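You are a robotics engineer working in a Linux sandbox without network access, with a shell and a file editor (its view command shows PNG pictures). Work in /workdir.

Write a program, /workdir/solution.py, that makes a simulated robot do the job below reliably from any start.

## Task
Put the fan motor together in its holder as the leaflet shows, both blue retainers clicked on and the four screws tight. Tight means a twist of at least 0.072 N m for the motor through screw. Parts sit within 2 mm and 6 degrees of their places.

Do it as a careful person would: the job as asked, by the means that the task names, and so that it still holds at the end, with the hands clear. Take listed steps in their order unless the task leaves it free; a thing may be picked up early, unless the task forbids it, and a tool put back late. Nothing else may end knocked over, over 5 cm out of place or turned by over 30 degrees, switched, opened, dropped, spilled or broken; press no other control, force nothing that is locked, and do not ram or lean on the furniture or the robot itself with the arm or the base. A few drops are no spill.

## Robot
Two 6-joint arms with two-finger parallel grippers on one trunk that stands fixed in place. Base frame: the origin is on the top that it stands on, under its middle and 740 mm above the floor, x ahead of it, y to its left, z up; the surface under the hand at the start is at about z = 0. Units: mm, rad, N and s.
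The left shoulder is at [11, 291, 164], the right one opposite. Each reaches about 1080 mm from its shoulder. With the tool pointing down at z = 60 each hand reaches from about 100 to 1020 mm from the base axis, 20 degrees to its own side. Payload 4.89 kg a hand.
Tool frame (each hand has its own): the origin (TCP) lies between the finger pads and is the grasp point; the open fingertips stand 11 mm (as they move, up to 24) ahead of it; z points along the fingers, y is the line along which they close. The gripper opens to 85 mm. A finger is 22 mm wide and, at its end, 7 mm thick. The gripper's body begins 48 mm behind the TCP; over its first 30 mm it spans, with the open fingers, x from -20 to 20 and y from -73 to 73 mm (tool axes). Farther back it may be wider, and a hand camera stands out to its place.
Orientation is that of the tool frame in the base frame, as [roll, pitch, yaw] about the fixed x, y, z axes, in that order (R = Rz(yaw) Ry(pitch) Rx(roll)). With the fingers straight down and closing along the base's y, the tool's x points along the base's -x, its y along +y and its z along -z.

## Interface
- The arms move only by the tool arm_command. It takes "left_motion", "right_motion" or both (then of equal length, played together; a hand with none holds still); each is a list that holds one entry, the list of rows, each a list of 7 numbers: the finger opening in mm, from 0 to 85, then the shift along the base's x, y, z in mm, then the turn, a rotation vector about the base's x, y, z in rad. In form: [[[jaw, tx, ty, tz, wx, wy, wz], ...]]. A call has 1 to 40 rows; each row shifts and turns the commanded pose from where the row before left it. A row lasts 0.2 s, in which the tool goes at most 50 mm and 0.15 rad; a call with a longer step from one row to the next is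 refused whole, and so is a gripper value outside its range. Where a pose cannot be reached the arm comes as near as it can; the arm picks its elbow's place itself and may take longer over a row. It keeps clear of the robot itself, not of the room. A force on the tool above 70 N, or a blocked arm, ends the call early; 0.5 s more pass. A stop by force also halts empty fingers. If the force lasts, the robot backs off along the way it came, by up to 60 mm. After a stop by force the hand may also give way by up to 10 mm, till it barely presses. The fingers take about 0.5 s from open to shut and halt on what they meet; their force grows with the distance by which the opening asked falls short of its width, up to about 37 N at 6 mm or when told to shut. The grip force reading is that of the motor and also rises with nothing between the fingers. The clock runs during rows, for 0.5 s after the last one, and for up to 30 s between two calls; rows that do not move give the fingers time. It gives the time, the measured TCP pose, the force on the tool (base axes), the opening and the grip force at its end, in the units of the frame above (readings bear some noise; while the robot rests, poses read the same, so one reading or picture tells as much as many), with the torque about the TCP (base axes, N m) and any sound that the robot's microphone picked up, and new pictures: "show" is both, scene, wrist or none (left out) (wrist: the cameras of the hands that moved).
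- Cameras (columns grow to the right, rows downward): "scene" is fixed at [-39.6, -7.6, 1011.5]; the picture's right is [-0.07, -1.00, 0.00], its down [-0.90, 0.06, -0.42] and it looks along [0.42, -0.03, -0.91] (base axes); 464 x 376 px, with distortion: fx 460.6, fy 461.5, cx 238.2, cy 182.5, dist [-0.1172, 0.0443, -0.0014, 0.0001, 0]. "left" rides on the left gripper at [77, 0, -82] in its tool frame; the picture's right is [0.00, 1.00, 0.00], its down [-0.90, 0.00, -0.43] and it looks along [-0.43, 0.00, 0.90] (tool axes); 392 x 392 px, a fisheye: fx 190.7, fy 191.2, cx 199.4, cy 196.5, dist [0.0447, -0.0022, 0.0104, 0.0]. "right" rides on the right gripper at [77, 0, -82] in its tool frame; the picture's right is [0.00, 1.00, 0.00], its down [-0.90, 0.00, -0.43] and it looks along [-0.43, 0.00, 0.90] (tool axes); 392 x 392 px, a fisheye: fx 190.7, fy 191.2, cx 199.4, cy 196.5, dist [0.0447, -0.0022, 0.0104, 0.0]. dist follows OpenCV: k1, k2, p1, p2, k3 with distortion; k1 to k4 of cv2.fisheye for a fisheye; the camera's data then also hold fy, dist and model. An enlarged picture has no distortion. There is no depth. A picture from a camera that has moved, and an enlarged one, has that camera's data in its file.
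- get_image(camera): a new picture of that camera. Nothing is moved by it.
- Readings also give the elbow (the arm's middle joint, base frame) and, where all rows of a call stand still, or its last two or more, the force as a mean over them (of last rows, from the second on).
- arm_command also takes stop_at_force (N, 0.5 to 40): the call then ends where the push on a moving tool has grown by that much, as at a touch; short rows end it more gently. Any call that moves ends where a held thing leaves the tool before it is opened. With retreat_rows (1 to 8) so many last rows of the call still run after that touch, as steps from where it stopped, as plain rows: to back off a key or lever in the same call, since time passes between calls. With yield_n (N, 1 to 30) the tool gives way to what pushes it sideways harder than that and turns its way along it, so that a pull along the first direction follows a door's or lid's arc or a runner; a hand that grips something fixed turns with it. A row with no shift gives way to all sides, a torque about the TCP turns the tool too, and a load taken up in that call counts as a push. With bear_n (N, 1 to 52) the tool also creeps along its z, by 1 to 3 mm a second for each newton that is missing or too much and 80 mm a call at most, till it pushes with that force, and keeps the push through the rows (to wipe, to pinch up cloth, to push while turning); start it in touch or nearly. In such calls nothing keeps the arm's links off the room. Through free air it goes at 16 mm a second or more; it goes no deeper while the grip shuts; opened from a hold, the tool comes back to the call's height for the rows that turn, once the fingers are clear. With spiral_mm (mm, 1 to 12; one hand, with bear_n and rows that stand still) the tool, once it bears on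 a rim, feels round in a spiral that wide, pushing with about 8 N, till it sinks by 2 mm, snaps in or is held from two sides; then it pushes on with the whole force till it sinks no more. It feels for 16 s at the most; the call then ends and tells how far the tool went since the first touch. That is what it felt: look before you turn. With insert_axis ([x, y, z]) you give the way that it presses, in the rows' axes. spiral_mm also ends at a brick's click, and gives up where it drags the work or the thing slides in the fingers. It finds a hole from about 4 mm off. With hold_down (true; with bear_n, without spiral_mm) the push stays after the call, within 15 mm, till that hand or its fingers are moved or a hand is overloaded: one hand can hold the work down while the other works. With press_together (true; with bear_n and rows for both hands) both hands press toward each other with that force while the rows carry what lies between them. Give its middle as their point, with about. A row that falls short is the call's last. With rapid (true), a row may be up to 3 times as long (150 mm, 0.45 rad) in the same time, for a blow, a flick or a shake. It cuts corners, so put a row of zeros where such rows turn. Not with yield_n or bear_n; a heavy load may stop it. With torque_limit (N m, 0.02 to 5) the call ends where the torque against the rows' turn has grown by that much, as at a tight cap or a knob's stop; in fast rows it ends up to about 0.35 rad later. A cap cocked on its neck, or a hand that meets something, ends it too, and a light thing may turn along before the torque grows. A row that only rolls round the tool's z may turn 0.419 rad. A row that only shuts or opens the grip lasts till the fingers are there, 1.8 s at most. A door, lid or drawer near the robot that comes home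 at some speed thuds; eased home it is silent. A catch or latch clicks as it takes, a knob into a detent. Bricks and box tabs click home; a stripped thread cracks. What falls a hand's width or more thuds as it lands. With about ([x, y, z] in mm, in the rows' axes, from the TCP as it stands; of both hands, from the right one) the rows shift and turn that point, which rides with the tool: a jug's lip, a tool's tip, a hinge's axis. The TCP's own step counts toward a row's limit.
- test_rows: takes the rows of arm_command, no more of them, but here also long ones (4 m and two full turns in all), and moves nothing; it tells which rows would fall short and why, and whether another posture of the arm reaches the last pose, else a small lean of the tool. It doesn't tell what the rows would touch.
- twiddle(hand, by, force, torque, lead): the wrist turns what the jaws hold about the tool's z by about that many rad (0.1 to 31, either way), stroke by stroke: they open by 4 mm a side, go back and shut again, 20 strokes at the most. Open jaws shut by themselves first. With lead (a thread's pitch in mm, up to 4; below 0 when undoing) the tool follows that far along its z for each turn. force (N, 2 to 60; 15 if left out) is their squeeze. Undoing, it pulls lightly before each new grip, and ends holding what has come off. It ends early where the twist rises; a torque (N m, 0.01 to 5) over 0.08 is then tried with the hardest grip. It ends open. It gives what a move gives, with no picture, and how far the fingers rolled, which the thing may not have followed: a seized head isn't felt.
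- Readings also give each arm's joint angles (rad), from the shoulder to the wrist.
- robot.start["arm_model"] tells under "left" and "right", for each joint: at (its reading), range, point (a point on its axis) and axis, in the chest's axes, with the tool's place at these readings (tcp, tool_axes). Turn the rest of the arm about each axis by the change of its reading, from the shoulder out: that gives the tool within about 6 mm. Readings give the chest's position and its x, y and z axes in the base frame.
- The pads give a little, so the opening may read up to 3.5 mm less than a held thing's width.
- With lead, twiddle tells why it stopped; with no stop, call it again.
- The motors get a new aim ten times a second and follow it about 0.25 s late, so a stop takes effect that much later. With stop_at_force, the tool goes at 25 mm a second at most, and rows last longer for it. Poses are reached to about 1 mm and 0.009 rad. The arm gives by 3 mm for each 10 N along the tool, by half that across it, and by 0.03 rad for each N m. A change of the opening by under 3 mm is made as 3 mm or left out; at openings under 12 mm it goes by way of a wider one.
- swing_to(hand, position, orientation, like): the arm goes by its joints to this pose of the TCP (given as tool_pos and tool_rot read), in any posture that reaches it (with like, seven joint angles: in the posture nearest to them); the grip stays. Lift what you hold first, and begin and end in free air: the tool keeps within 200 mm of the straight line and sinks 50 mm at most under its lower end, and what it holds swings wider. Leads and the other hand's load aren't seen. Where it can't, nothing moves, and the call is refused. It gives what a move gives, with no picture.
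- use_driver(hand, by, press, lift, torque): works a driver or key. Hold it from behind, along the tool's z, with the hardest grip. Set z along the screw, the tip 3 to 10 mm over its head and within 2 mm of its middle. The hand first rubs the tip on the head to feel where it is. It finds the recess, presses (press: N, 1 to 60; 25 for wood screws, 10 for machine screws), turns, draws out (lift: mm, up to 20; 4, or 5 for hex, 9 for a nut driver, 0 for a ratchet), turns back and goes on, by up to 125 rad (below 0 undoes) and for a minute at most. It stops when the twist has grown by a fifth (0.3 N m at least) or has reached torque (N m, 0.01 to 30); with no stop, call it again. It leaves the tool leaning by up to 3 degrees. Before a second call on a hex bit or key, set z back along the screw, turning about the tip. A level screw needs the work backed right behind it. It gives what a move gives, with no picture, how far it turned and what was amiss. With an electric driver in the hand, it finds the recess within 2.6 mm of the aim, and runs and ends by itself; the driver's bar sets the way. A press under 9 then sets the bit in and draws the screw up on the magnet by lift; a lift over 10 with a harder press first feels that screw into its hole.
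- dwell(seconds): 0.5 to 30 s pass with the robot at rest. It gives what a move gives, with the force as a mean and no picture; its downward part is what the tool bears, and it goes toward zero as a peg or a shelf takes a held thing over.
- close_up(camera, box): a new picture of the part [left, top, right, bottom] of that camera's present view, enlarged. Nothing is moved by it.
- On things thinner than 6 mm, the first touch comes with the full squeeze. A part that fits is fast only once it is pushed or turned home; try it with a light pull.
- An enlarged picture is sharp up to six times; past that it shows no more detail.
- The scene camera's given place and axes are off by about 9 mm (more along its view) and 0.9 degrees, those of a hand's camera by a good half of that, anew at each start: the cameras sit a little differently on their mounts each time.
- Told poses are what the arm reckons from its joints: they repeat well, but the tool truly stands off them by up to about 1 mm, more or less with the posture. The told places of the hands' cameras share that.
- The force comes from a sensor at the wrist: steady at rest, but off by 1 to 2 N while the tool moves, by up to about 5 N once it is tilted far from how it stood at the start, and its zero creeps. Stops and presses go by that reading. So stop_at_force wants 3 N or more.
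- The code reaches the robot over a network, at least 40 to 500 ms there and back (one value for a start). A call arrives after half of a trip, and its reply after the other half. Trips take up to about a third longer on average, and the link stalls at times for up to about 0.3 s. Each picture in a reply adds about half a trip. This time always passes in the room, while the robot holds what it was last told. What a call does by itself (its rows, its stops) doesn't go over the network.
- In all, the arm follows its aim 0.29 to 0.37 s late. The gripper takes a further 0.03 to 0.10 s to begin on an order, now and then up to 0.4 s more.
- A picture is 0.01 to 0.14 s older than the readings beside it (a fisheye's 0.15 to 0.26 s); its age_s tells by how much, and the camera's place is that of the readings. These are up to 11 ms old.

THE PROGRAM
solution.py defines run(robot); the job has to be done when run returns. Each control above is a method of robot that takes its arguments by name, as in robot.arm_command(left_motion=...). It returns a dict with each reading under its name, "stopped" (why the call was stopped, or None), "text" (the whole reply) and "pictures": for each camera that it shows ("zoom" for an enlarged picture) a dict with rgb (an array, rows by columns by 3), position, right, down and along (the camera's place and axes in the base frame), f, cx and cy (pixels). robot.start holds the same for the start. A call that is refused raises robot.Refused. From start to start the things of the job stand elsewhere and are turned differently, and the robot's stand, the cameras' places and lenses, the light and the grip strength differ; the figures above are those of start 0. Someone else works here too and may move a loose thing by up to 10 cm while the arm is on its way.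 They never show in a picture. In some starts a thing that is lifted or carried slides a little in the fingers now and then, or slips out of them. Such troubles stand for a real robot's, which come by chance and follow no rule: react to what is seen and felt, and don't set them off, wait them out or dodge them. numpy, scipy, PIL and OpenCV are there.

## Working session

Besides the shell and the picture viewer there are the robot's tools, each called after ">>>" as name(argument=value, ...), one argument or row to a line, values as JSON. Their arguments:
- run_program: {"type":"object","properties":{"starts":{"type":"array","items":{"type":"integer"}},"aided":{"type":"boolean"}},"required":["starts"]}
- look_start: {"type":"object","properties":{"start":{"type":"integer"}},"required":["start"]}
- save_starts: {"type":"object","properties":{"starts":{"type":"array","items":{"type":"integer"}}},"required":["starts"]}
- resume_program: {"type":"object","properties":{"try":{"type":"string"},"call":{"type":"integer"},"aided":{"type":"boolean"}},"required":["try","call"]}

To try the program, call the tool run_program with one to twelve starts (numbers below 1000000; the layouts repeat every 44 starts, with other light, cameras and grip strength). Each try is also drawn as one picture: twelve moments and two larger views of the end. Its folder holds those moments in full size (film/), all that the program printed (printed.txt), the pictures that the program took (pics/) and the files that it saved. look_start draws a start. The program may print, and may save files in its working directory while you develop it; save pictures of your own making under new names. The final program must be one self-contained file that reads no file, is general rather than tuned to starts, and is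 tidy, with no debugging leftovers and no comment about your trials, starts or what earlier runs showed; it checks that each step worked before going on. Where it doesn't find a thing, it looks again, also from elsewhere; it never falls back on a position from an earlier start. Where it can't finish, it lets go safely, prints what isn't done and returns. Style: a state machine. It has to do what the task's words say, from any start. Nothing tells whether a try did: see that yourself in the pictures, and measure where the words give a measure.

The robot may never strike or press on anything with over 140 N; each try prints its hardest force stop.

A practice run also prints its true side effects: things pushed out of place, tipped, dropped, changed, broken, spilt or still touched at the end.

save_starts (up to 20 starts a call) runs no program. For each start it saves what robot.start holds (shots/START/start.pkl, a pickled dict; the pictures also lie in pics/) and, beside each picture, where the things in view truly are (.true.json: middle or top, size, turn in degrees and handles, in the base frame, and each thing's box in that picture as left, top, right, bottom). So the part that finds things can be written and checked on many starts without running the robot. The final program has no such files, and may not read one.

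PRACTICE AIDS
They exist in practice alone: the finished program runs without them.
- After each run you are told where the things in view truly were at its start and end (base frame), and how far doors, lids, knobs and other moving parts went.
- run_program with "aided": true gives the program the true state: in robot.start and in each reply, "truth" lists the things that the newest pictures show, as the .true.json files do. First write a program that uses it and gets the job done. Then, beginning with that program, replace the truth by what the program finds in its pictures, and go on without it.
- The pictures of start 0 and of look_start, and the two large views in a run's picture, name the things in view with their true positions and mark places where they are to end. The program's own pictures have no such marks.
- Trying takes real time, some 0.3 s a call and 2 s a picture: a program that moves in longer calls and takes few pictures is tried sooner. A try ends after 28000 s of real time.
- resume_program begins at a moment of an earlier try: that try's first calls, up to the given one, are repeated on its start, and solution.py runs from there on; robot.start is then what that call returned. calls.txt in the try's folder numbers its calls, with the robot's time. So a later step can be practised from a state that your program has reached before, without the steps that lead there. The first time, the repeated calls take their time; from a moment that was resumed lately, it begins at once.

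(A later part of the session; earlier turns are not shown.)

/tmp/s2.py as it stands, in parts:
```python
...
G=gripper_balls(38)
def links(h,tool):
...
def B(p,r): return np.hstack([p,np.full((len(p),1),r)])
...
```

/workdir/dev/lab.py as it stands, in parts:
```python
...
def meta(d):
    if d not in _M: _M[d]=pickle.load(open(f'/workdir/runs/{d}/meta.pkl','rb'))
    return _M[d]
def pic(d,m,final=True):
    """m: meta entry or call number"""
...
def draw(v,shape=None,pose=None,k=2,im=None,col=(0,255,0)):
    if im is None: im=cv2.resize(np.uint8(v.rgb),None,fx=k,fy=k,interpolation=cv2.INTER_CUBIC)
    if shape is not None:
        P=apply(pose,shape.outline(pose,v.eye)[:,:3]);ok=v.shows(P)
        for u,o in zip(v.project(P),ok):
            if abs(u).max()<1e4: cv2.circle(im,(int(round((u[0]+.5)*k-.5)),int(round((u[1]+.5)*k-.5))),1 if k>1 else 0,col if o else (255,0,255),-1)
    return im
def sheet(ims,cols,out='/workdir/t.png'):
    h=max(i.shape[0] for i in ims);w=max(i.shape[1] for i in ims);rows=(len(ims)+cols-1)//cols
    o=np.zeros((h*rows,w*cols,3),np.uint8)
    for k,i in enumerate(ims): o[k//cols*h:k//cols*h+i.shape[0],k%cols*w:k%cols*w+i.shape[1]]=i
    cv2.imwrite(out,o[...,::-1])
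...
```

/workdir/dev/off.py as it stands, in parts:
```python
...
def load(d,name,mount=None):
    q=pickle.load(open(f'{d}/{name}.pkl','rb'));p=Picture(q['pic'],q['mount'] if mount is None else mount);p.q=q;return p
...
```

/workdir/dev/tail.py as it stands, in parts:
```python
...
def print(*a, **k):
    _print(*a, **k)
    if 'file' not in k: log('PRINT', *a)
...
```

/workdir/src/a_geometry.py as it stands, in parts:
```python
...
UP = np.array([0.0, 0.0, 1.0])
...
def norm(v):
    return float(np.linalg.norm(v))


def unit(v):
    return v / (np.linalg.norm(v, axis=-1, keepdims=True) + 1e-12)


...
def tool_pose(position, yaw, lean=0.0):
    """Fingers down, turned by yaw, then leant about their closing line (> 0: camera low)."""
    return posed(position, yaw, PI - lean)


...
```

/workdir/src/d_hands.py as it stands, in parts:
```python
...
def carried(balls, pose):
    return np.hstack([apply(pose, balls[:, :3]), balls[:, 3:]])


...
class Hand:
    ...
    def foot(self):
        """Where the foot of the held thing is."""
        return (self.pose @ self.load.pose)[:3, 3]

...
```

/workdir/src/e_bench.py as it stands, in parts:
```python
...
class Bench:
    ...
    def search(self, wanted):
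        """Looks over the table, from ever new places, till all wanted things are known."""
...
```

```bash
cd /workdir && cat > /tmp/s3.py <<'E'
import pickle,numpy as np
np.set_printoptions(precision=2,suppress=True,linewidth=200)
good,bad=pickle.load(open('/tmp/gb.pkl','rb'))
def ex(f,T): return [k for k in T if f[k]<T[k]]
T={'g-Oup':72,'w-Oup':125,'g-Obase':100,'g-up':72,'g-base':95,'w-up':140,'length':156}
print('good refused',np.mean([bool(ex(f,T)) for f in good]))
un=[b for b in bad if not ex(b[2],T)]
print(len(bad),len(un))
for k,why,f,v in un[:70]:
    print(k,why[19:27],v.round(1)[:3],np.degrees(v[3:]).round(),{q:int(f[q]) for q in (('g-Oup','w-Oup','g-post','w-post') if 'other' in why else ('length','g-up','g-base','w-up','g-post','w-post','f-post'))})
E
python /tmp/s3.py | cut -c1-170
```

```text
good refused 0.07
428 184
C the robo [ 77.9 -12.8  55.5] [-120.    0.] {'length': 339, 'g-up': 336, 'g-base': 342, 'w-up': 295, 'g-post': 16, 'w-post': 69, 'f-post': 204}
A the othe [ 156.1 -196.6  126.3] [-102.    0.] {'g-Oup': 80, 'w-Oup': 164, 'g-post': 182, 'w-post': 158}
C the robo [121.5  24.9 117.4] [-153.  -32.] {'length': 380, 'g-up': 339, 'g-base': 342, 'w-up': 322, 'g-post': -10, 'w-post': 17, 'f-post': 142}
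A the othe [ 152.6 -151.9  163. ] [-68. -44.] {'g-Oup': 75, 'w-Oup': 187, 'g-post': 184, 'w-post': 304}
C the robo [89.1  0.5 45.8] [61. 15.] {'length': 378, 'g-up': 369, 'g-base': 383, 'w-up': 321, 'g-post': 19, 'w-post': 46, 'f-post': 172}
A the othe [ 128.4 -135.9  131.4] [-51. -33.] {'g-Oup': 80, 'w-Oup': 189, 'g-post': 140, 'w-post': 241}
B the robo [258.7 403.4  80.8] [-28.   0.] {'length': 165, 'g-up': 85, 'g-base': 104, 'w-up': 152, 'g-post': 410, 'w-post': 386, 'f-post': 289}
C the robo [  84.4 -107.4   73. ] [-172.  -14.] {'length': 443, 'g-up': 420, 'g-base': 460, 'w-up': 357, 'g-post': 66, 'w-post': 20, 'f-post': 130}
B the robo [251.1 320.3  92.3] [ 77. -12.] {'length': 188, 'g-up': 78, 'g-base': 144, 'w-up': 174, 'g-post': 327, 'w-post': 370, 'f-post': 343}
C the robo [  74.2 -121.8   62.2] [-153.  -15.] {'length': 476, 'g-up': 433, 'g-base': 482, 'w-up': 371, 'g-post': 73, 'w-post': 51, 'f-post': 121}
A the othe [ 188.4 -231.5  158.2] [-106.  -11.] {'g-Oup': 75, 'w-Oup': 160, 'g-post': 241, 'w-post': 231}
B the robo [169.5 251.3 154.3] [-152.   18.] {'length': 260, 'g-up': 78, 'g-base': 137, 'w-up': 235, 'g-post': 273, 'w-post': 318, 'f-post': 412}
A the othe [ 136.4 -144.7   78.9] [ 2. 13.] {'g-Oup': 85, 'w-Oup': 143, 'g-post': 125, 'w-post': 74}
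B the robo [230.5 314.1  92.6] [-82.   0.] {'length': 177, 'g-up': 80, 'g-base': 135, 'w-up': 163, 'g-post': 335, 'w-post': 324, 'f-post': 395}
C the robo [45.9 28.5 69. ] [-167.    0.] {'length': 305, 'g-up': 300, 'g-base': 324, 'w-up': 271, 'g-post': 6, 'w-post': 54, 'f-post': 212}
A the othe [ 156.9 -196.5  144.7] [-71.  20.] {'g-Oup': 73, 'w-Oup': 198, 'g-post': 132, 'w-post': 99}
B the robo [151.3 326.9 155.4] [-33. -32.] {'length': 279, 'g-up': 75, 'g-base': 106, 'w-up': 250, 'g-post': 288, 'w-post': 320, 'f-post': 417}
A the othe [ 250.9 -237.9  196.6] [27. 30.] {'g-Oup': 73, 'w-Oup': 131, 'g-post': 268, 'w-post': 227}
C the robo [122.8  29.9 114. ] [ 4. 26.] {'length': 319, 'g-up': 321, 'g-base': 324, 'w-up': 281, 'g-post': -1, 'w-post': 29, 'f-post': 189}
A the othe [  96.4 -147.8  147.8] [10.  0.] {'g-Oup': 75, 'w-Oup': 158, 'g-post': 112, 'w-post': 85}
B the robo [160.3 304.5 174.1] [172.  29.] {'length': 298, 'g-up': 74, 'g-base': 118, 'w-up': 265, 'g-post': 287, 'w-post': 344, 'f-post': 412}
C the robo [143.6 -52.4 107.3] [15. 32.] {'length': 417, 'g-up': 403, 'g-base': 413, 'w-up': 344, 'g-post': 42, 'w-post': 13, 'f-post': 129}
B the robo [114.2 203.  130.2] [ 18. -25.] {'length': 244, 'g-up': 79, 'g-base': 154, 'w-up': 222, 'g-post': 180, 'w-post': 289, 'f-post': 412}
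A the othe [ 196.3 -266.7  140.7] [-208.   42.] {'g-Oup': 100, 'w-Oup': 284, 'g-post': 299, 'w-post': 407}
B the robo [209.7 293.8 110.1] [-65.   0.] {'length': 192, 'g-up': 78, 'g-base': 104, 'w-up': 177, 'g-post': 298, 'w-post': 308, 'f-post': 409}
B the robo [116.8 168.3 125. ] [ 53. -27.] {'length': 205, 'g-up': 72, 'g-base': 181, 'w-up': 188, 'g-post': 145, 'w-post': 289, 'f-post': 415}
C the robo [ 59.2 126.   44.1] [-106.  -41.] {'length': 371, 'g-up': 256, 'g-base': 262, 'w-up': 316, 'g-post': -22, 'w-post': 13, 'f-post': 144}
A the othe [ 212.3 -270.1  117. ] [-94.   0.] {'g-Oup': 75, 'w-Oup': 182, 'g-post': 262, 'w-post': 248}
C the robo [ 97.3 -28.6 114.5] [-143.  -32.] {'length': 457, 'g-up': 395, 'g-base': 403, 'w-up': 363, 'g-post': 21, 'w-post': 23, 'f-post': 107}
A the othe [ 215.4 -303.3   52.8] [-47.   0.] {'g-Oup': 77, 'w-Oup': 156, 'g-post': 267, 'w-post': 275}
C the robo [133.5 -24.2 133.6] [-181.  -33.] {'length': 362, 'g-up': 371, 'g-base': 377, 'w-up': 311, 'g-post': -10, 'w-post': 22, 'f-post': 145}
C the robo [ 49.3 -51.9  79.2] [55.  0.] {'length': 385, 'g-up': 384, 'g-base': 424, 'w-up': 325, 'g-post': 5, 'w-post': 36, 'f-post': 165}
A the othe [ 140.8 -230.2  210.2] [-139.   35.] {'g-Oup': 73, 'w-Oup': 275, 'g-post': 197, 'w-post': 200}
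B the robo [237.2 324.6  78.2] [-87.   0.] {'length': 163, 'g-up': 84, 'g-base': 140, 'w-up': 151, 'g-post': 351, 'w-post': 332, 'f-post': 387}
C the robo [ 96.4  45.2 107.6] [29. 11.] {'length': 329, 'g-up': 299, 'g-base': 315, 'w-up': 288, 'g-post': -10, 'w-post': 61, 'f-post': 214}
C the robo [111.9  17.6  51.9] [-40.  42.] {'length': 194, 'g-up': 227, 'g-base': 276, 'w-up': 179, 'g-post': 26, 'w-post': 123, 'f-post': 246}
A the robo [ 153.3 -116.3  160.2] [-174.  -36.] {'length': 476, 'g-up': 432, 'g-base': 475, 'w-up': 371, 'g-post': 87, 'w-post': 34, 'f-post': 119}
A the othe [ 183.  -206.7  123.7] [-16.  12.] {'g-Oup': 75, 'w-Oup': 148, 'g-post': 176, 'w-post': 143}
B the robo [247.8 355.4  79.8] [-64.   0.] {'length': 164, 'g-up': 79, 'g-base': 125, 'w-up': 151, 'g-post': 370, 'w-post': 352, 'f-post': 354}
A the othe [ 181.3 -183.7   84.7] [-80. -14.] {'g-Oup': 80, 'w-Oup': 165, 'g-post': 187, 'w-post': 216}
B the robo [ 94.  151.2 136.4] [-121.   28.] {'length': 201, 'g-up': 82, 'g-base': 170, 'w-up': 185, 'g-post': 158, 'w-post': 285, 'f-post': 412}
A the robo [ 107.1 -153.7  124.7] [-35.  25.] {'length': 431, 'g-up': 414, 'g-base': 487, 'w-up': 351, 'g-post': 68, 'w-post': 9, 'f-post': 132}
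B the robo [171.8 356.3 112.1] [177.  36.] {'length': 246, 'g-up': 80, 'g-base': 98, 'w-up': 224, 'g-post': 342, 'w-post': 402, 'f-post': 383}
C the robo [118.9 -80.9  88.3] [-199.  -25.] {'length': 372, 'g-up': 381, 'g-base': 427, 'w-up': 317, 'g-post': 21, 'w-post': 11, 'f-post': 145}
B the robo [ 84.5 297.   70.7] [116.  44.] {'length': 234, 'g-up': 105, 'g-base': 98, 'w-up': 214, 'g-post': 181, 'w-post': 215, 'f-post': 347}
B the robo [211.4 274.2 152.5] [ 53. -16.] {'length': 251, 'g-up': 75, 'g-base': 143, 'w-up': 228, 'g-post': 266, 'w-post': 341, 'f-post': 388}
B the robo [188.8 427.7  48.4] [ 14. -41.] {'length': 218, 'g-up': 76, 'g-base': 97, 'w-up': 200, 'g-post': 424, 'w-post': 505, 'f-post': 359}
C the robo [72.2  3.9 69.4] [-61.   0.] {'length': 328, 'g-up': 290, 'g-base': 321, 'w-up': 287, 'g-post': 13, 'w-post': 72, 'f-post': 211}
A the othe [ 126.1 -159.    91.2] [-49.   0.] {'g-Oup': 73, 'w-Oup': 158, 'g-post': 98, 'w-post': 112}
C the robo [93.7 30.  45.8] [31.  0.] {'length': 294, 'g-up': 303, 'g-base': 327, 'w-up': 263, 'g-post': 2, 'w-post': 98, 'f-post': 241}
C the robo [  28.4 -124.7   56.3] [-143.    0.] {'length': 449, 'g-up': 423, 'g-base': 471, 'w-up': 359, 'g-post': 64, 'w-post': 28, 'f-post': 131}
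A the othe [  62.4 -142.4   77. ] [-158.    0.] {'g-Oup': 77, 'w-Oup': 142, 'g-post': 86, 'w-post': 59}
B the robo [258.1 416.8 131.8] [-9.  0.] {'length': 214, 'g-up': 80, 'g-base': 103, 'w-up': 196, 'g-post': 425, 'w-post': 395, 'f-post': 267}
C the robo [  4.6  72.9 100.1] [-193.   15.] {'length': 299, 'g-up': 245, 'g-base': 283, 'w-up': 266, 'g-post': 3, 'w-post': 88, 'f-post': 246}
B the robo [237.9 301.9 139.3] [ 55. -28.] {'length': 258, 'g-up': 76, 'g-base': 147, 'w-up': 233, 'g-post': 326, 'w-post': 417, 'f-post': 339}
A the othe [ 143.  -142.9  102.8] [-59. -26.] {'g-Oup': 80, 'w-Oup': 174, 'g-post': 142, 'w-post': 221}
C the robo [69.3 54.2 39.6] [-65.   0.] {'length': 267, 'g-up': 238, 'g-base': 268, 'w-up': 241, 'g-post': 21, 'w-post': 87, 'f-post': 245}
C the robo [ 48.8 -28.9  99.8] [-197.   41.] {'length': 447, 'g-up': 345, 'g-base': 391, 'w-up': 358, 'g-post': 34, 'w-post': 158, 'f-post': 261}
A the othe [ 204.3 -236.6   83.1] [-54. -12.] {'g-Oup': 84, 'w-Oup': 190, 'g-post': 225, 'w-post': 267}
A the othe [ 262.8 -207.6   83.7] [11. 24.] {'g-Oup': 85, 'w-Oup': 144, 'g-post': 243, 'w-post': 187}
B the robo [197.2 262.3 158.8] [-136.   19.] {'length': 262, 'g-up': 73, 'g-base': 143, 'w-up': 237, 'g-post': 307, 'w-post': 339, 'f-post': 397}
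C the robo [ 49.2 -33.8 113.9] [51.  0.] {'length': 384, 'g-up': 372, 'g-base': 403, 'w-up': 325, 'g-post': -8, 'w-post': 38, 'f-post': 173}
A the othe [ 173.6 -287.   199.3] [ 23. -28.] {'g-Oup': 79, 'w-Oup': 256, 'g-post': 271, 'w-post': 276}
B the robo [ 40.7 157.2 103.1] [-102.  -45.] {'length': 381, 'g-up': 233, 'g-base': 237, 'w-up': 323, 'g-post': -18, 'w-post': 12, 'f-post': 146}
C the robo [ 92.9 -83.4  67.4] [-62.  44.] {'length': 260, 'g-up': 275, 'g-base': 343, 'w-up': 235, 'g-post': -3, 'w-post': 64, 'f-post': 203}
A the othe [ 172.6 -217.4  104.8] [-29. -22.] {'g-Oup': 75, 'w-Oup': 213, 'g-post': 211, 'w-post': 272}
A the othe [ 192.9 -242.3   73.9] [-198.    0.] {'g-Oup': 82, 'w-Oup': 166, 'g-post': 261, 'w-post': 215}
A the othe [ 211.8 -321.   194.7] [-62. -15.] {'g-Oup': 104, 'w-Oup': 211, 'g-post': 303, 'w-post': 351}
A the othe [ 204.4 -147.8  149.9] [36. 16.] {'g-Oup': 74, 'w-Oup': 165, 'g-post': 179, 'w-post': 148}
A the othe [ 219.4 -243.4   56.9] [-50. -39.] {'g-Oup': 124, 'w-Oup': 244, 'g-post': 291, 'w-post': 404}
```

```bash
cd /workdir && cat > /tmp/s4.py <<'E'
exec(open('/tmp/s2.py').read().split('good=[]')[0])
from scipy.optimize import minimize
S=[]
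for k,vs,t in D:
    m=re.search(r'row (\d+): ([^;]*); short by ([\d.]+) mm and ([\d.]+) rad',t)
    n=int(m.group(1)) if m else 41
    if m and 'joint' in m.group(2): continue
    S.append((1,vs[n-1]))
    if m: S.append((-1,vs[n]))
G2=G[G[:,3]>5]
pre=[]
for s,v in S:
    tool=tool_pose(v[:3],*v[3:]);l=links(L,tool);pre.append((carried(G2,tool),l))
y=np.array([s for s,v in S])
def segd(P,a,b):
    t=np.clip((P-a)@(b-a)/((b-a)@(b-a)),0,1);return np.linalg.norm(P-a-t[:,None]*(b-a),axis=1)
def gaps(x,detail=False):
    r_up,r_sh,e,r_base,px,r_post,r_w,zb=x;out=[]
    for g,l in pre:
        m=np.vstack([g,B(l['wr'],r_w)]);P,r=m[:,:3],m[:,3];d=[]
        for o in (l,O):
            inw=unit(o['sh'][-1]-o['sh'][0])
            d+=[(segd(P,o['up'][0],o['up'][-1])-r).min()-r_up,(segd(P,o['sh'][0],o['sh'][-1]+e*inw)-r).min()-r_sh,(segd(P,o['base'][0],o['base'][-1]+zb*UP)-r).min()-r_base]
        d+=[(segd(P,np.array([px,0,0]),np.array([px,0,900]))-r).min()-r_post]
        out.append(d)
    return np.array(out) if detail else np.min(out,1)
def loss(x): return np.mean(np.logaddexp(0,-y*gaps(x)/4))
x0=np.array([70,70,20,90,-40,35,55,10.])
r=minimize(loss,x0,method='Powell',options=dict(xtol=.05,ftol=.003,maxfev=260));print(r.x.round(1),r.fun)
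g=gaps(r.x);print('good',np.percentile(g[y>0],[0,1,5,20]).round(),'bad',np.percentile(g[y<0],[50,80,90,95,98,100]).round())
d=gaps(r.x,True)
for i in np.argsort(-g*(y<0))[:14]: print(S[i][1][:3].round(),np.degrees(S[i][1][3:]).round(),d[i].round())
E
time OMP_NUM_THREADS=1 python /tmp/s4.py
```

```text
[ 67.7  75.3   5.   90.3 -40.1  35.2  21.4  48.3] 0.6907390726039643
good [-40. -19. -11.   0.] bad [-4.  4. 10. 15. 25. 86.]
[ 267. -345.  191.] [-134.   26.] [303. 576. 546.  95.  86. 103. 319.]
[ 266. -376.  182.] [-164.    0.] [303. 660. 630. 110.  99.  82. 333.]
[ 61. -17.  58.] [-207.   41.] [272. 286. 299. 119. 107. 225.  53.]
[ 49. -29. 100.] [-197.   41.] [270. 275. 301. 107.  95. 222.  52.]
[ 219. -243.   57.] [-50. -39.] [287. 551. 557.  57.  47.  76. 285.]
[ 47. -66.  59.] [-10. -44.] [272. 310. 330.  83.  70. 188.  47.]
[112.  18.  52.] [-40.  42.] [ 90.  98.  83. 204. 192. 305.  28.]
[135. 160.  52.] [-182.  -44.] [ 44.  47.  25. 313. 300. 423.  87.]
[47. -8. 74.] [-166.   13.] [200. 233. 199. 144. 132. 257.  25.]
[ 196. -267.  141.] [-208.   42.] [303. 557. 567.  34.  25.  59. 298.]
[68.  5. 44.] [-214.    0.] [190. 220. 190. 159. 147. 270.  25.]
[ 89. -38.  58.] [-89.  39.] [ 90.  98.  82. 187. 175. 282.  25.]
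[ 212. -321.  195.] [-62. -15.] [303. 599. 592.  46.  28.  24. 293.]
[89.  0. 46.] [61. 15.] [232. 282. 253. 114. 102. 220.  23.]
real	0m40.735s
user	0m40.657s
sys	0m0.048s
```

```bash
cd /workdir && f(){ W=${W:-215} ./lg "$@" | grep -v "measure\|STATE RECOVER\|STATE FIND" ; }; echo "--- 1"; grep -n "STATE PICK 16" runs/023_start1/log.txt | head -2; f 023_start1 770 800 a | head -24; echo "--- 7"; grep -m1 -B16 "washer is not where" runs/023_start7/log.txt | grep -v "  test" | cut -c1-215;  grep -m1 -B5 "passed its limit" runs/023_start7/log.txt | cut -c1-215
```

```text
--- 1
807: 766 1422.7 == STATE PICK 16 felt ring cpu 57
829: 783 1461.9 == STATE PICK 16 felt ring cpu 62
 771 1437.0    . arm l 10  [ 84.8 -57.1  86.2] F [-0.8 -0.9  1. ] w 32.8 g 0.1   
 771 1437.0 grasp left [ 84.9  -58.07  32.13] [-30. -15.] held [-3.23  0.   32.4 ] INDIRECT
 772 1439.6    . arm l 9 {'stop_at_force': 5} [ 84.9 -57.1  41.9] F [-1.4 -1.3  1.3] w 32.8 g 0.0   
 773 1441.8    . arm l 7 {'stop_at_force': 4} [ 84.9 -57.4  32.4] F [-1.4 -0.5  1.3] w 32.8 g 0.0   
 774 1443.2    . arm l 2  [ 84.9 -57.4  32.3] F [-1.4 -0.5  1.1] w 22.9 g 0.0   
 775 1445.5    . arm l 7  [ 85.  -57.1  86.1] F [-1.1  0.   0.8] w 22.9 g 0.1   
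 775 1445.5   nominal [-3.26  0.   32.57]
 776 1445.5 load left in tool [-3.2   0.19 32.56] felt ring foot [ 80.41 -54.95  53.83] mid [ 80.41 -54.97  58.83] yaw -30.3 tilt 0.2 sc 0.11 | TRUE [81.0, -55.0, 5.0] yaw -65.0 tilt 0 z [0.0, 10.0] d=[-0.59  0.03 5
 776 1445.5 PRINT pick: the felt ring is not where the fingers took it
 777 1447.8    . arm l 6  [ 84.9 -56.8 152.4] F [-1.5 -0.1  0.7] w 22.9 g 0.0   
 777 1447.8 == STATE PUT_ASIDE 16 felt ring cpu 61
 779 1452.2    . arm l 11  [ 163.4 -123.5   86.9] F [-1.4 -0.8  0.8] w 22.9 g 0.1   
 780 1455.0    . arm l 10 {'stop_at_force': 5} [ 163.5 -123.6   47.2] F [-1.2 -0.6  1.4] w 22.9 g 0.1   
 781 1458.6    . arm l 14 {'stop_at_force': 4} [ 163.9 -123.2   27.4] F [-0.2 -0.9  1.2] w 22.9 g 0.1   
 782 1460.1    . arm l 2  [ 163.9 -123.2   27.4] F [-0.2 -0.5  1.2] w 32.8 g 0.0   
 783 1461.9    . arm l 5  [ 163.6 -123.5   85.5] F [-0.6 -1.4  0.6] w 32.8 g 0.0   
 783 1461.9 == STATE PICK 16 felt ring cpu 62
 785 1465.1    . arm l 10  [ 160.  -118.8   84. ] F [ 0.2 -0.4  0.6] w 32.8 g 0.1   
 785 1465.1 grasp left [ 160.   -120.     30.33] [-45.   0.] held [ 0.    0.   30.33] 
 786 1465.1 PRINT pick: the felt ring is no longer where it was seen
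 788 1471.8    . arm l 27  [399.3 286.1 349.7] F [-0.1 -0.6  1.1] w 0.0 g 35.5   
 796 1476.0    . arm r 8  [ 400.2 -285.3  349.6] F [-0.6 -1.9 -0.1] w 0.0 g 31.1   
--- 7
 642  793.5   measure rotor 0.79 tint [0.05 0.04 0.16]
 642  793.5 sighted rotor foot [319.17 -25.04   8.58] mid [319.25 -24.97  86.58] yaw -0.0 tilt 0.1 sc 0.79 miss [ 0.01 -0.57  0.58] | TRUE [320.0, -26.0, 86.0] yaw 33.0 tilt 0 z [8.0, 164.0] d=[-0.75  1.03  0.58]
 642  793.5 == STATE PICK 8 washer cpu 53
 644  801.3    . arm r 26  [ 359.4 -323.4   86. ] F [0.2 0.  1.2] w 24.1 g 0.0   
 644  801.3 grasp right [ 359.46 -323.8    26.73] [-30.  15.] held [ 5.42  0.   26.23] INDIRECT
 645  801.3   measure washer 0.88 tint [ 0.92  0.13 -0.37]
 645  801.3 examined washer foot [ 360.38 -324.27    0.  ] mid [ 360.38 -324.27    2.  ] yaw 0.0 tilt 0.0 sc 0.84 | TRUE [360.0, -325.0, 2.0] yaw -99.0 tilt 0 z [0.0, 4.0] d=[0.38 0.73 0.  ]
 647  805.5    . arm r 8  [ 359.4 -323.5   86.2] F [0.  0.1 1.5] w 24.1 g 0.1   
 647  805.5 grasp right [ 359.03 -323.49   26.73] [-30.  15.] held [ 5.42  0.   26.23] INDIRECT
 648  808.4    . arm r 10 {'stop_at_force': 5} [ 359.6 -323.4   35.6] F [0.3 0.4 1.2] w 24.1 g 0.0   
 649  812.0    . arm r 15 {'stop_at_force': 4} [ 359.3 -323.5   26. ] F [0.9 0.  2.5] w 23.2 g 0.0 TOUCH  
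 650  813.2    . arm r 2  [ 359.3 -323.5   26. ] F [-0.1  0.2  1.6] w 23.2 g 0.0   
 651  814.9    . arm r 2  [ 359.7 -323.2   27.7] F [0.7 0.6 3.9] w 13.6 g 0.6   
 652  817.1    . arm r 7  [ 358.8 -323.    85.7] F [0.2 0.  1.2] w 13.3 g 0.0   
 652  817.1   nominal [ 6.09  0.   27.05]
 653  817.1 load right in tool [ 5.53 -0.03 27.04] washer foot [ 360.19 -323.8    58.14] mid [ 360.2  -323.8    60.14] yaw -30.1 tilt 0.1 sc 0.08 | TRUE [363.0, -326.0, 2.0] yaw -95.0 tilt 0 z [0.0, 4.0] d=[-2.8   2
 653  817.1 PRINT pick: the washer is not where the fingers took it
 700  884.2    . arm r 8  [ 362.3 -324.9   86.5] F [0.1 0.2 1.5] w 22.9 g 0.0   
 700  884.2 grasp right [ 362.16 -325.08   26.73] [-30.  15.] held [ 5.42  0.   26.23] INDIRECT
 701  887.3    . arm r 11 {'stop_at_force': 5} [ 362.4 -325.    35.8] F [0.4 0.2 1.4] w 22.9 g 0.0   
 702  890.8    . arm r 15 {'stop_at_force': 4} [ 362.1 -325.    26. ] F [-2.1  1.7  7.1] w 22.9 g 0.1 TOUCH  
 703  892.0    . arm r 2  [ 362.1 -325.    27.2] F [0.6 0.2 1.1] w 22.9 g 0.0   
 704  893.1    . arm r 2  [ 362.2 -324.6   28.3] F [-0.6  0.8  5.2] w 12.8 g 0.0 the force on the tool passed its limit at 70 N (the readings are from after the stop)  
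```

```bash
cd /workdir && f(){ W=${W:-235} ./lg "$@" | grep -v "measure\|STATE RECOVER\|STATE FIND\|nominal\|  test" ; }; grep "load \|PRINT\|sighted" runs/023_start9/log.txt | grep -v "not done" | sed 's/foot \[[^]]*\] //; s/| TRUE/|/' | cut -c1-200 | head -20; f 023_start9 128 160 a | cut -c1-150
```

```text
  81  147.4 load right in tool [-0.12 -0.13 30.52] rear end shield mid [469.68 -97.53  71.18] yaw 126.9 tilt 0.2 sc 0.70 | [469.0, -98.0, 72.0] yaw 127.0 tilt 0 z [55.0, 89.0] d=[ 0.68  0.47 -0.82]
  84  150.6 load right in tool [-0.47 -0.27 30.57] rear end shield mid [319.95 -24.63  66.53] yaw 89.9 tilt 0.1 sc 0.65 | [320.0, -25.0, 67.0] yaw 90.0 tilt 0 z [50.0, 84.0] d=[-0.05  0.37 -0.47]
  96  166.1 sighted rear end shield mid [319.85 -24.57  46.98] yaw 0.0 tilt 0.2 sc 0.64 miss [-0.19  0.25 -0.02] | [320.0, -25.0, 47.0] yaw 90.0 tilt 0 z [30.0, 64.0] d=[-0.15  0.43 -0.02]
 108  190.6 load left in tool [ 0.18 -0.27 31.27] bush mid [405.32  29.91  59.43] yaw -0.3 tilt 0.2 sc 0.81 | [405.0, 30.0, 59.0] yaw -123.0 tilt 0 z [53.0, 66.0] d=[ 0.32 -0.09  0.43]
 111  193.4 load left in tool [ 0.06 -0.1  31.24] bush mid [319.69 -24.28  84.16] yaw -0.3 tilt 0.1 sc 0.87 | [319.0, -24.0, 84.0] yaw -123.0 tilt 0 z [78.0, 90.0] d=[ 0.69 -0.28  0.16]
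 115  198.8 PRINT place: the left hand was stopped: stopped in row 2 (left hand): the held thing left the tool; the commanded pose is now the measured one
 123  208.7 sighted bush mid [319.55 -24.93  45.24] yaw 0.0 tilt 0.1 sc 0.33 miss [-0.35 -0.31 -0.76] | [320.0, -26.0, 46.0] yaw -152.0 tilt 73 z [36.0, 56.0] d=[-0.45  1.07 -0.76]
 133  222.2 load left in tool [-0.1   0.09 30.05] felt ring mid [381.91 100.34  59.45] yaw 89.9 tilt 0.0 sc 0.86 | [382.0, 100.0, 60.0] yaw 69.0 tilt 0 z [55.0, 65.0] d=[-0.09  0.34 -0.55]
 136  225.0 load left in tool [-0.21  0.27 30.07] felt ring mid [319.44 -24.05  83.64] yaw 89.9 tilt 0.0 sc 0.85 | [320.0, -24.0, 84.0] yaw 69.0 tilt 0 z [79.0, 89.0] d=[-0.56 -0.05 -0.36]
 149  247.6 sighted felt ring mid [319.3  -24.7   45.26] yaw 0.0 tilt 0.2 sc 0.38 miss [-0.61 -0.09  0.26] | [320.0, -30.0, 53.0] yaw 68.0 tilt 18 z [44.0, 63.0] d=[-0.7   5.3  -7.74]
 161  269.7 load left in tool [ 0.48 -0.06 26.91] retainer mid [ 496.48 -185.62   62.39] yaw -14.8 tilt 0.3 sc 0.82 | [496.0, -186.0, 62.0] yaw -6.0 tilt 0 z [57.0, 68.0] d=[0.48 0.38 0.39]
 163  272.2 PRINT place: the left hand was stopped: stopped in row 10 (left hand): the held thing left the tool; the commanded pose is now the measured one
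 171  281.6 sighted retainer mid [318.2  -26.41  51.96] yaw 0.0 tilt 0.2 sc 0.35 miss [-1.71 -1.79  0.46] | [455.0, -68.0, 5.0] yaw -43.0 tilt 0 z [0.0, 11.0] d=[-136.8    41.59   46.96]
 171  281.6 PRINT confirm: the retainer does not sit in its place
 178  294.2 sighted retainer mid [318.31 -25.61  51.93] yaw 0.0 tilt 0.2 sc 0.30 miss [-1.6  -1.    0.43] | [455.0, -68.0, 5.0] yaw -43.0 tilt 0 z [0.0, 11.0] d=[-136.69   42.39   46.93]
 187  305.4 PRINT click: the fingers did not meet the retainer
 195  315.4 sighted retainer mid [319.66 -26.46  51.89] yaw 0.0 tilt 0.3 sc 0.28 miss [-0.24 -1.84  0.39] | [455.0, -68.0, 5.0] yaw -43.0 tilt 0 z [0.0, 11.0] d=[-135.34   41.54   46.89]
 209  335.6 PRINT click: the left hand was stopped: stopped in row 3 (left hand): the held thing left the tool; the commanded pose is now the measured one
 217  345.3 sighted retainer mid [320.48 -26.77  51.3 ] yaw 0.0 tilt 0.2 sc 0.26 miss [ 0.57 -2.16 -0.2 ] | [455.0, -68.0, 5.0] yaw -43.0 tilt 0 z [0.0, 11.0] d=[-134.52   41.23   46.3 ]
 223  353.4 PRINT click: the fingers did not meet the retainer
 128  214.4    . arm l 8  [380.1  99.7  83.8] F [-0.1  0.1  0.5] w 32.8 g 0.1   
 128  214.4 grasp left [381.37 100.37  30.33] [90.  0.] held [ 0.    0.   30.33] 
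 129  216.9    . arm l 9 {'stop_at_force': 5} [381.1 100.   40. ] F [ 0.  -0.4  1.4] w 32.8 g 0.1   
 130  218.9    . arm l 7 {'stop_at_force': 4} [381.2 100.1  29.9] F [0.9 0.1 1. ] w 32.8 g 0.0   
 131  220.2    . arm l 2  [381.2 100.   30. ] F [1.  0.2 1.4] w 23.6 g 1.3   
 132  222.2    . arm l 7  [381.7 100.   84.5] F [0.3 0.3 0.2] w 23.6 g 1.5   
 133  222.2 load left in tool [-0.1   0.09 30.05] felt ring foot [381.91 100.34  54.45] mid [381.91 100.34  59.45] yaw 89.9 tilt 0.0 sc 0.86 | TRUE [3
 133  222.2 == STATE PLACE 2 felt ring cpu 26
 135  225.0    . arm l 10  [319.4 -24.5 108.7] F [0.3 0.3 1. ] w 23.6 g 1.4   
 136  225.0 load left in tool [-0.21  0.27 30.07] felt ring foot [319.44 -24.05  78.64] mid [319.44 -24.05  83.64] yaw 89.9 tilt 0.0 sc 0.85 | TRUE [3
 137  226.2    . arm l 2  [320.1 -24.9 109.6] F [ 1.3 -0.6  1.2] w 23.6 g 2.0   
 138  228.0    . arm l 6 {'stop_at_force': 5} [319.4 -24.9  86.7] F [0.7 0.4 1.4] w 23.6 g 1.7   
 139  229.0    . arm l 2  [319.5 -25.   84.7] F [ 0.  -0.1  1.3] w 23.6 g 1.2   
 140  232.3    . arm l 13 {'stop_at_force': 5} [319.6 -25.3  69.5] F [ 0.  -0.2  2.5] w 23.2 g 1.5   
 140  232.3 lowered foot [319.91 -24.94  39.43] home [319.9  -24.62  40.  ]
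 141  233.5    . arm l 2  [319.5 -25.2  69.2] F [0.4 0.1 0.7] w 33.1 g 0.2   
 142  235.0    . arm l 4  [319.4 -25.2 107.7] F [0.  0.2 0.1] w 33.1 g 0.0   
 142  235.0 == STATE CONFIRM 2 felt ring cpu 26
 144  237.3    . arm l 8  [319.5 -25.3 108.8] F [ 0.5 -0.2  0.8] w 33.1 g 0.1   
 147  246.1    . arm l 40  [319.5 -25.2 109.2] F [0.  0.5 0.3] w 33.1 g 0.0   
 148  247.6    . arm l 4  [319.5 -25.2 109.1] F [0.5 0.1 0.1] w 33.1 g 0.0   
 149  247.6 sighted felt ring foot [319.29 -24.72  40.26] mid [319.3  -24.7   45.26] yaw 0.0 tilt 0.2 sc 0.38 miss [-0.61 -0.09  0.26] | TRUE [320.0, 
 149  247.6 == STATE PICK 3 retainer cpu 26
 151  251.9    . arm r 14  [ 560.2 -390.1  419.7] F [ 0.2 -0.2 -0.4] w 38.0 g 0.0   
 153  258.7    . arm l 30  [ 497.1 -186.    84. ] F [ 0.1 -0.3  1.5] w 39.2 g 0.1   
 153  258.7 grasp left [ 496.63 -185.82   26.73] [-15.   0.] held [ 0.    0.   26.73] 
 154  258.7 examined retainer foot [ 497.22 -185.6     0.  ] mid [ 497.22 -185.6     5.5 ] yaw 0.0 tilt 0.0 sc 0.62 | TRUE [497.0, -186.0, 5.0] yaw -6
 156  261.7    . arm l 8  [ 497.  -185.8   84.1] F [0.7 0.3 1.6] w 39.2 g 0.1   
 156  261.7 grasp left [ 497.22 -185.6    26.73] [-15.   0.] held [ 0.    0.   26.73] 
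 157  264.2    . arm l 9 {'stop_at_force': 5} [ 497.2 -185.8   38.6] F [ 0.3 -0.4  1. ] w 39.2 g 0.1   
 158  266.4    . arm l 8 {'stop_at_force': 4} [ 497.  -185.8   26.8] F [0.5 0.4 0.8] w 39.2 g 0.0   
 159  267.7    . arm l 2  [ 497.  -185.9   26.8] F [1.  0.2 0.9] w 29.5 g 42.2   
 160  269.7    . arm l 7  [ 496.6 -185.8   83.8] F [ 0.7 -0.5  0.9] w 29.5 g 42.6   
```

```bash
cd /workdir && cat > /tmp/ld.py <<'E'
import re,sys,glob,numpy as np
np.set_printoptions(precision=1,suppress=True)
for d in sorted(glob.glob('/workdir/runs/%s_start*'%sys.argv[1]),key=lambda s:int(s.split('start')[1])):
    out=[]
    for l in open(d+'/log.txt'):
        m=re.match(r'\s*(\d+).* load (\w).* in tool \[.*?\] (.*?) foot.* tilt ([\d.]+) sc ([\d.]+) \| TRUE.*tilt (\d+).*d=\[(.*?)\]',l)
        if m:
            dd=np.array(m.group(7).split(),float)
            if np.abs(dd).max()>1.7 or float(m.group(5))<0.45 or abs(float(m.group(4))-float(m.group(6)))>2: out.append(f'{m.group(1)} {m.group(3)[:6]} sc{m.group(5)} t{m.group(4)}/{m.group(6)} {dd}')
    print(d.split('/')[-1],'; '.join(out[:12]))
E
python /tmp/ld.py 023; grep -B9 "felt ring is not where" runs/023_start2/log.txt | cut -c1-170
```

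```text
023_start0 
023_start1 643 screw sc0.59 t0.3/0 [ 113.  -230.8  -20.3]; 646 screw sc0.57 t0.1/0 [ 47.2  -0.1 122.3]; 776 felt r sc0.11 t0.2/0 [-0.6  0.  53.8]; 820 felt r sc0.08 t0.1/0 [-1.1  0.2 54.2]; 868 felt r sc0.07 t0.2/0 [-1.2 -0.4 54. ]; 914 felt r sc0.09 t0.1/0 [-1.4  0.8 55.1]
023_start2 272 rotor sc0.81 t0.6/2 [-1.8 -0.9 -0.7]; 305 sleeve sc0.72 t0.1/0 [-1.8 -0.9 -0.7]; 520 screw sc0.74 t0.3/0 [ 113.7 -230.4  -19.4]; 523 screw sc0.55 t0.7/0 [  0.6 -48.6 121.7]; 654 felt r sc0.09 t0.3/0 [-2.   1.4 53.1]; 734 retain sc0.81 t0.1/0 [-1.8  0.2 -0.3]
023_start3 
023_start4 
023_start5 
023_start6 
023_start7 653 washer sc0.08 t0.1/0 [-2.8  2.2 58.1]; 724 washer sc0.03 t0.1/0 [-0.4  0.8 57.8]; 777 washer sc0.03 t0.4/0 [-6.4  2.  60. ]
023_start8 
023_start9 
023_start10 623 screw sc0.66 t0.3/0 [ 112.7 -229.8  -20. ]; 626 screw sc0.49 t0.3/0 [  2.2 -48.1 122.6]
023_start11 273 stator sc0.65 t0.1/0 [-0.1  1.9  0.6]; 593 screw sc0.67 t0.1/0 [ 113.4 -230.4  -19.7]; 596 screw sc0.64 t0.3/0 [ 48.1  -1.1 123. ]
 647 1319.6 examined felt ring foot [ 302.16 -438.21    0.  ] mid [ 302.16 -438.21    5.  ] yaw 0.0 tilt 0.0 sc 0.86 | TRUE [303.0, -439.0, 5.0] yaw 153.0 tilt 0 z [0.0, 
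 649 1324.2    . arm r 12  [ 302.  -428.9   84.3] F [ 0.5 -0.5 -0.5] w 33.2 g 0.1   
 649 1324.2 grasp right [ 302.16 -428.78   30.63] [ 90. -45.] held [-14.99   0.    28.32] INDIRECT
 650 1326.9    . arm r 9 {'stop_at_force': 5} [ 302.1 -428.7   40.4] F [ 0.3 -0.3  0.5] w 33.2 g 0.0   
 651 1329.2    . arm r 7 {'stop_at_force': 4} [ 302.1 -428.8   30.7] F [-0.1 -0.6 -0.2] w 33.2 g 0.1   
 652 1330.7    . arm r 2  [ 302.1 -428.8   30.6] F [-0.1 -0.8 -0.1] w 23.2 g 0.1   
 653 1333.0    . arm r 7  [ 302.  -428.8   84.2] F [ 0.2 -1.  -1. ] w 23.2 g 0.1   
 653 1333.0   nominal [-14.99   0.    28.29]
 654 1333.0 load right in tool [-15.56   0.05  28.28] felt ring foot [ 302.03 -437.62   53.15] mid [ 302.02 -437.65   58.15] yaw 90.0 tilt 0.3 sc 0.09 | TRUE [304.0, -439
 654 1333.0 PRINT pick: the felt ring is not where the fingers took it
```

```bash
cd /workdir && for s in 0 1 2 3 4 5 6 7 8 9 10 11; do grep -B3 "nominal" runs/023_start$s/log.txt | grep -A4 " w 2[23]\.[0-9] g" | grep -B3 -A1 nominal >/dev/null; awk '/STATE PICK .* felt/{f=1} /STATE PLACE|PRINT/{f=0} f&&/stop_at_force.: 4/{getline; print}' runs/023_start$s/log.txt | sed 's/.*\] w/w/' | tr '\n' ';'; done; echo; grep -il felt runs/0[01]*/printed.txt runs/0[01]*/log.txt 2>/dev/null | head; grep -n -i "felt" dev/e[0-9]*.py | cut -c1-220 | head; W=170 ./lg 023_start9 111 116 a
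```

```text
w 23.2 g 1.2   ;w 23.1 g 2.2   ;w 22.9 g 0.0   ;w 22.9 g 0.1   ;w 22.9 g 0.1   ;w 22.9 g 0.1   ;w 23.5 g 1.1   ;w 23.2 g 0.1   ;w 23.2 g 0.5   ;w 23.8 g 0.9   ;w 23.2 g 1.6   ;w 23.8 g 1.6   ;w 23.5 g 1.0   ;w 23.2 g 2.3   ;w 23.1 g 1.6   ;w 23.6 g 1.3   ;w 23.5 g 2.1   ;w 23.6 g 1.7   ;
runs/002_start0/printed.txt
runs/004_start0/printed.txt
runs/005_start0/log.txt
runs/008_start0/log.txt
runs/009_start0/log.txt
dev/e1.py:12:    L.look([267,92,5],0,40,20,'felt_a')
dev/e2.py:38:    orbit(R,[229,-64,5],'felt',[(0,60),(1.5,60),(-1.5,60)],20)
dev/e4.py:20:    z=pick(R,[229.85,-63.65],1.57,24,6,'felt');put(R,R.H,0,z+40,'felt',24,lead=16);letgo(R,24,'felt',50,20)
dev/e5.py:7:    z=pick(R,[229.85,-63.65],1.57,24,6,'felt',shut=23);put(R,R.H,0,z+40,'felt',24,lead=16);letgo(R,24,'felt',50,20)
 111  193.4 load left in tool [ 0.06 -0.1  31.24] bush foot [319.69 -24.27  78.16] mid [319.69 -24.28  84.16] yaw -0.3 tilt 0.1 sc 0.87 | TRUE [319.0, -24.0, 84.0] yaw -1
 112  194.6    . arm l 2  [319.5 -24.2 110.6] F [0.6 0.  1. ] w 14.0 g 42.5   
 113  196.8    . arm l 8 {'stop_at_force': 5} [320.1 -25.4  81.2] F [ 0.6 -0.5  0.9] w 14.0 g 43.1   
 114  197.8    . arm l 2  [319.1 -25.1  79.3] F [ 0.5 -0.8  0.9] w 14.0 g 42.7   
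 115  198.8    . arm l 2  [319.5 -24.1  78.2] F [-0.2  0.2  0.7] w 0.0 g 31.5 the held thing left the tool  
 115  198.8 PRINT place: the left hand was stopped: stopped in row 2 (left hand): the held thing left the tool; the commanded pose is now the measured one
 115  198.8 == STATE RECOVER 1 bush cpu 25
 116  200.1    . arm l 2  [319.5 -24.1  78.2] F [-0.3  0.4  0.6] w 7.9 g 0.1   
```

```bash
cd /workdir && grep -i "felt" runs/008_start0/log.txt runs/009_start0/log.txt | cut -c1-230 | head -24; tail -3 runs/008_start0/printed.txt; cat > /tmp/v.py <<'E'
exec(open('/workdir/dev/lab.py').read())
ims=[]
for d,ns in (('023_start9',(111,118,122,123,145,149)),('023_start10',None),('023_start0',None)):
    M=meta(d)
    if ns: ms=[m for m in M if m['n'] in ns]
    elif d.endswith('10'): ms=[m for m in M if m['step']==14 and m['who']=='examine'][:1]
    else: ms=[m for m in M if m['step']==6 and m['who']=='examine'][:4]
    for m in ms: print(d,m['n'],m['who'],m['point']);ims.append(draw(pic(d,m),k=0.8))
sheet(ims,4)
E
OMP_NUM_THREADS=1 python /tmp/v.py;  W=200 ./lg 023_start0 330 450 | grep -v "STATE" | head -30; W=200 ./lg 023_start10 636 660 | grep -i "driver" | head -5;  grep found runs/023_start10/log.txt | head -6 | cut -c1-130
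```

```text
runs/008_start0/log.txt:felt down r t 69.0 p [229.2 -63.5  30.3] aim [229.85 -63.65  30.13] F [0.1 0.1 0.2] w 34.0 gf 0.0 
runs/008_start0/log.txt:felt shut r t 70.9 p [229.1 -63.5  30.8] aim [229.85 -63.65  30.13] F [0.  0.  1.5] w 20.5 gf 36.9 
runs/008_start0/log.txt:felt up r t 72.7 p [229.5 -64.2  60.2] aim [229.85 -63.65  60.13] F [ 0.3  0.  -0.1] w 20.5 gf 36.3 
runs/008_start0/log.txt:felt over r t 81.1 p [320.5 -24.9  86.3] aim [320.26 -25.18  86.13] F [0.  0.1 0.2] w 20.5 gf 36.7 
runs/008_start0/log.txt:felt in 70.1 r t 84.2 p [320.1 -24.8  82.4] aim [320.1 -24.8  82.4] F [0.3 0.1 1. ] w 20.5 gf 36.8 stopped in row 6 (right hand): the force on the tool changed by as much as was asked; the commanded pose no
runs/009_start0/log.txt:felt down r t 72.9 p [230.6 -63.9  30.2] aim [229.85 -63.65  30.13] F [ 0.  -0.2  0.2] w 34.0 gf 0.1 
runs/009_start0/log.txt:felt shut r t 74.7 p [230.6 -63.9  30.4] aim [229.85 -63.65  30.13] F [ 0.  -0.2  0.6] w 23.2 gf 1.3 
runs/009_start0/log.txt:felt up r t 76.4 p [230.7 -63.8  60.5] aim [229.85 -63.65  60.13] F [ 0.2  0.1 -0.2] w 23.2 gf 1.8 
runs/009_start0/log.txt:felt over r t 84.8 p [321.8 -25.1  86. ] aim [320.26 -25.18  86.13] F [-0.1  0.1  0.4] w 23.2 gf 1.0 
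runs/009_start0/log.txt:felt in 70.1 r t 89.7 p [321.7 -24.1  69.1] aim [321.7 -24.1  69.1] F [0.  0.2 1. ] w 23.2 gf 1.6 TOUCH
023_start9 111 check_load [319.57 -24.44  84.13]
023_start9 123 view [319.9  -24.62  46.  ]
023_start9 145 view [319.9  -24.62  45.  ]
023_start9 149 view [319.9  -24.62  45.  ]
023_start10 645 examine [ 546.27 -209.76  187.32]
023_start0 388 examine [344.06 223.95  15.67]
023_start0 417 examine [329.21 179.19  16.86]
 334  567.1 load right in tool [-0.08 -0.07 25.19] washer foot [ 240.08 -140.93   59.21] mid [ 240.08 -140.94   61.21] yaw 0.0 tilt 0.3 sc 0.89 | TRUE [240.0, -141.0, 61.0] yaw -141.0 tilt 0 z [59.0, 
 337  572.0 load right in tool [-0.07 -0.24 25.15] washer foot [321.37 -25.33  78.85] mid [321.37 -25.32  80.85] yaw -0.0 tilt 0.3 sc 0.86 | TRUE [321.0, -25.0, 81.0] yaw -141.0 tilt 1 z [79.0, 83.0] 
 345  586.7 lowered foot [320.17 -25.13  55.05] home [320.88 -25.15  54.5 ]
 353  600.2   measure washer 0.85 tint [ 1.25  0.42 -0.61]
 353  600.2 sighted washer foot [321.61 -25.67  54.25] mid [321.61 -25.67  56.25] yaw -0.1 tilt 0.2 sc 0.85 miss [ 0.73 -0.52 -0.25] | TRUE [321.0, -25.0, 56.0] yaw -151.0 tilt 0 z [54.0, 58.0] d=[ 0.
 355  608.9 grasp left [262.56 199.12  35.54] [82.52  0.  ] held [ 0.    0.   35.54] 
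 356  608.9   measure stator 0.86 tint [ 0.79  0.69 -0.97]
 356  608.9 examined stator foot [262.04 200.16   0.  ] mid [262.04 200.16  21.  ] yaw 82.6 tilt 0.0 sc 0.91 | TRUE [261.0, 200.0, 21.0] yaw 173.0 tilt 0 z [0.0, 42.0] d=[ 1.04  0.16 -0.  ]
 358  613.0 grasp left [262.04 200.16  35.54] [82.63  0.  ] held [ 0.    0.   35.54] 
 363  623.8 load left in tool [-0.19  0.05 34.32] stator foot [262.28 200.51  52.08] mid [262.27 200.57  73.08] yaw 82.8 tilt 0.2 sc 0.86 | TRUE [262.0, 201.0, 73.0] yaw 173.0 tilt 0 z [52.0, 94.0] d=
 368  636.0 load left in tool [-0.38  0.08 34.33] stator foot [320.73 -25.27  78.37] mid [320.82 -25.23  99.37] yaw 89.5 tilt 0.3 sc 0.87 | TRUE [320.0, -25.0, 99.0] yaw 180.0 tilt 0 z [78.0, 120.0] d
 372  645.9 lowered foot [320.74 -24.97  49.27] home [320.88 -25.15  49.  ]
 381  665.5   measure stator 0.89 tint [0.56 0.61 0.14]
 381  665.5 sighted stator foot [320.83 -25.45  49.61] mid [320.8  -25.33  70.61] yaw 0.0 tilt 0.3 sc 0.89 miss [-0.08 -0.18  0.61] | TRUE [320.0, -25.0, 70.0] yaw -180.0 tilt 0 z [49.0, 91.0] d=[ 0.8
 387  689.7 grasp right [306.87 228.34  26.4 ] [173.27  -8.5 ] held [113.45   0.    16.14] INDIRECT
 388  689.7   measure rotor 0.15 tint [0.01 0.07 0.82]
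 388  689.7 PRINT pick: the rotor is no longer where it was seen
 414  723.8 found rotor foot [252.39 165.72  17.69] mid [329.21 179.19  16.86] yaw -170.1 tilt 90.6 sc 0.40
 416  746.0 grasp left [360.86 184.73  29.  ] [ 9.94 -0.61] held [110.     0.    12.48] INDIRECT
 417  746.0   measure rotor 0.06 tint [ 0.02  0.02 -0.11]
 417  746.0 PRINT pick: the rotor is no longer where it was seen
 441  771.5 found rotor foot [ 295.44 -335.73   16.18] mid [ 373.44 -335.47   17.17] yaw 0.2 tilt 89.3 sc 0.40
 441  771.5 PRINT pick: neither hand can get at the rotor
 441  771.5 PRINT pick: neither hand can get at the rotor
 441  771.5 PRINT pick: neither hand can get at the rotor
 441  771.5 PRINT pick: neither hand can get at the rotor
 441  771.5 PRINT pick: neither hand can get at the rotor
 441  771.5 PRINT pick: neither hand can get at the rotor
 445  799.1 END done 6 cpu 65
 642 1170.3 == STATE FIND 14 driver cpu 53
 642 1170.3 == STATE PICK 14 driver cpu 53
 645 1176.3   measure driver 0.19 tint [-0.01 -0.   -0.08]
 645 1176.3 PRINT pick: the driver is no longer where it was seen
 645 1176.3 == STATE RECOVER 14 driver cpu 53
  24   16.4 found holder foot [321.39 -76.66   0.  ] mid [321.39 -76.66  17.5 ] yaw -0.1 tilt 0.0 sc 0.78
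  51   77.7 found driver stand foot [ 546.28 -222.74    0.  ] mid [ 546.28 -222.74   35.  ] yaw 0.0 tilt 0.0 sc 0.60
  51   77.7 found screw block foot [ 410.02 -285.08    0.  ] mid [ 410.02 -285.08   16.  ] yaw -0.1 tilt 0.0 sc 0.89
  51   77.7 found rotor stand foot [405.52 169.89   0.  ] mid [405.52 169.89  20.  ] yaw -0.0 tilt 0.0 sc 0.98
  51   77.7 found batten foot [ 305.01 -359.79    0.  ] mid [ 305.01 -359.79    4.5 ] yaw -0.0 tilt 0.0 sc 0.94
  51   77.7 found stator foot [324.24  61.36   0.  ] mid [324.24  61.36  21.  ] yaw 53.9 tilt 0.0 sc 0.88
```

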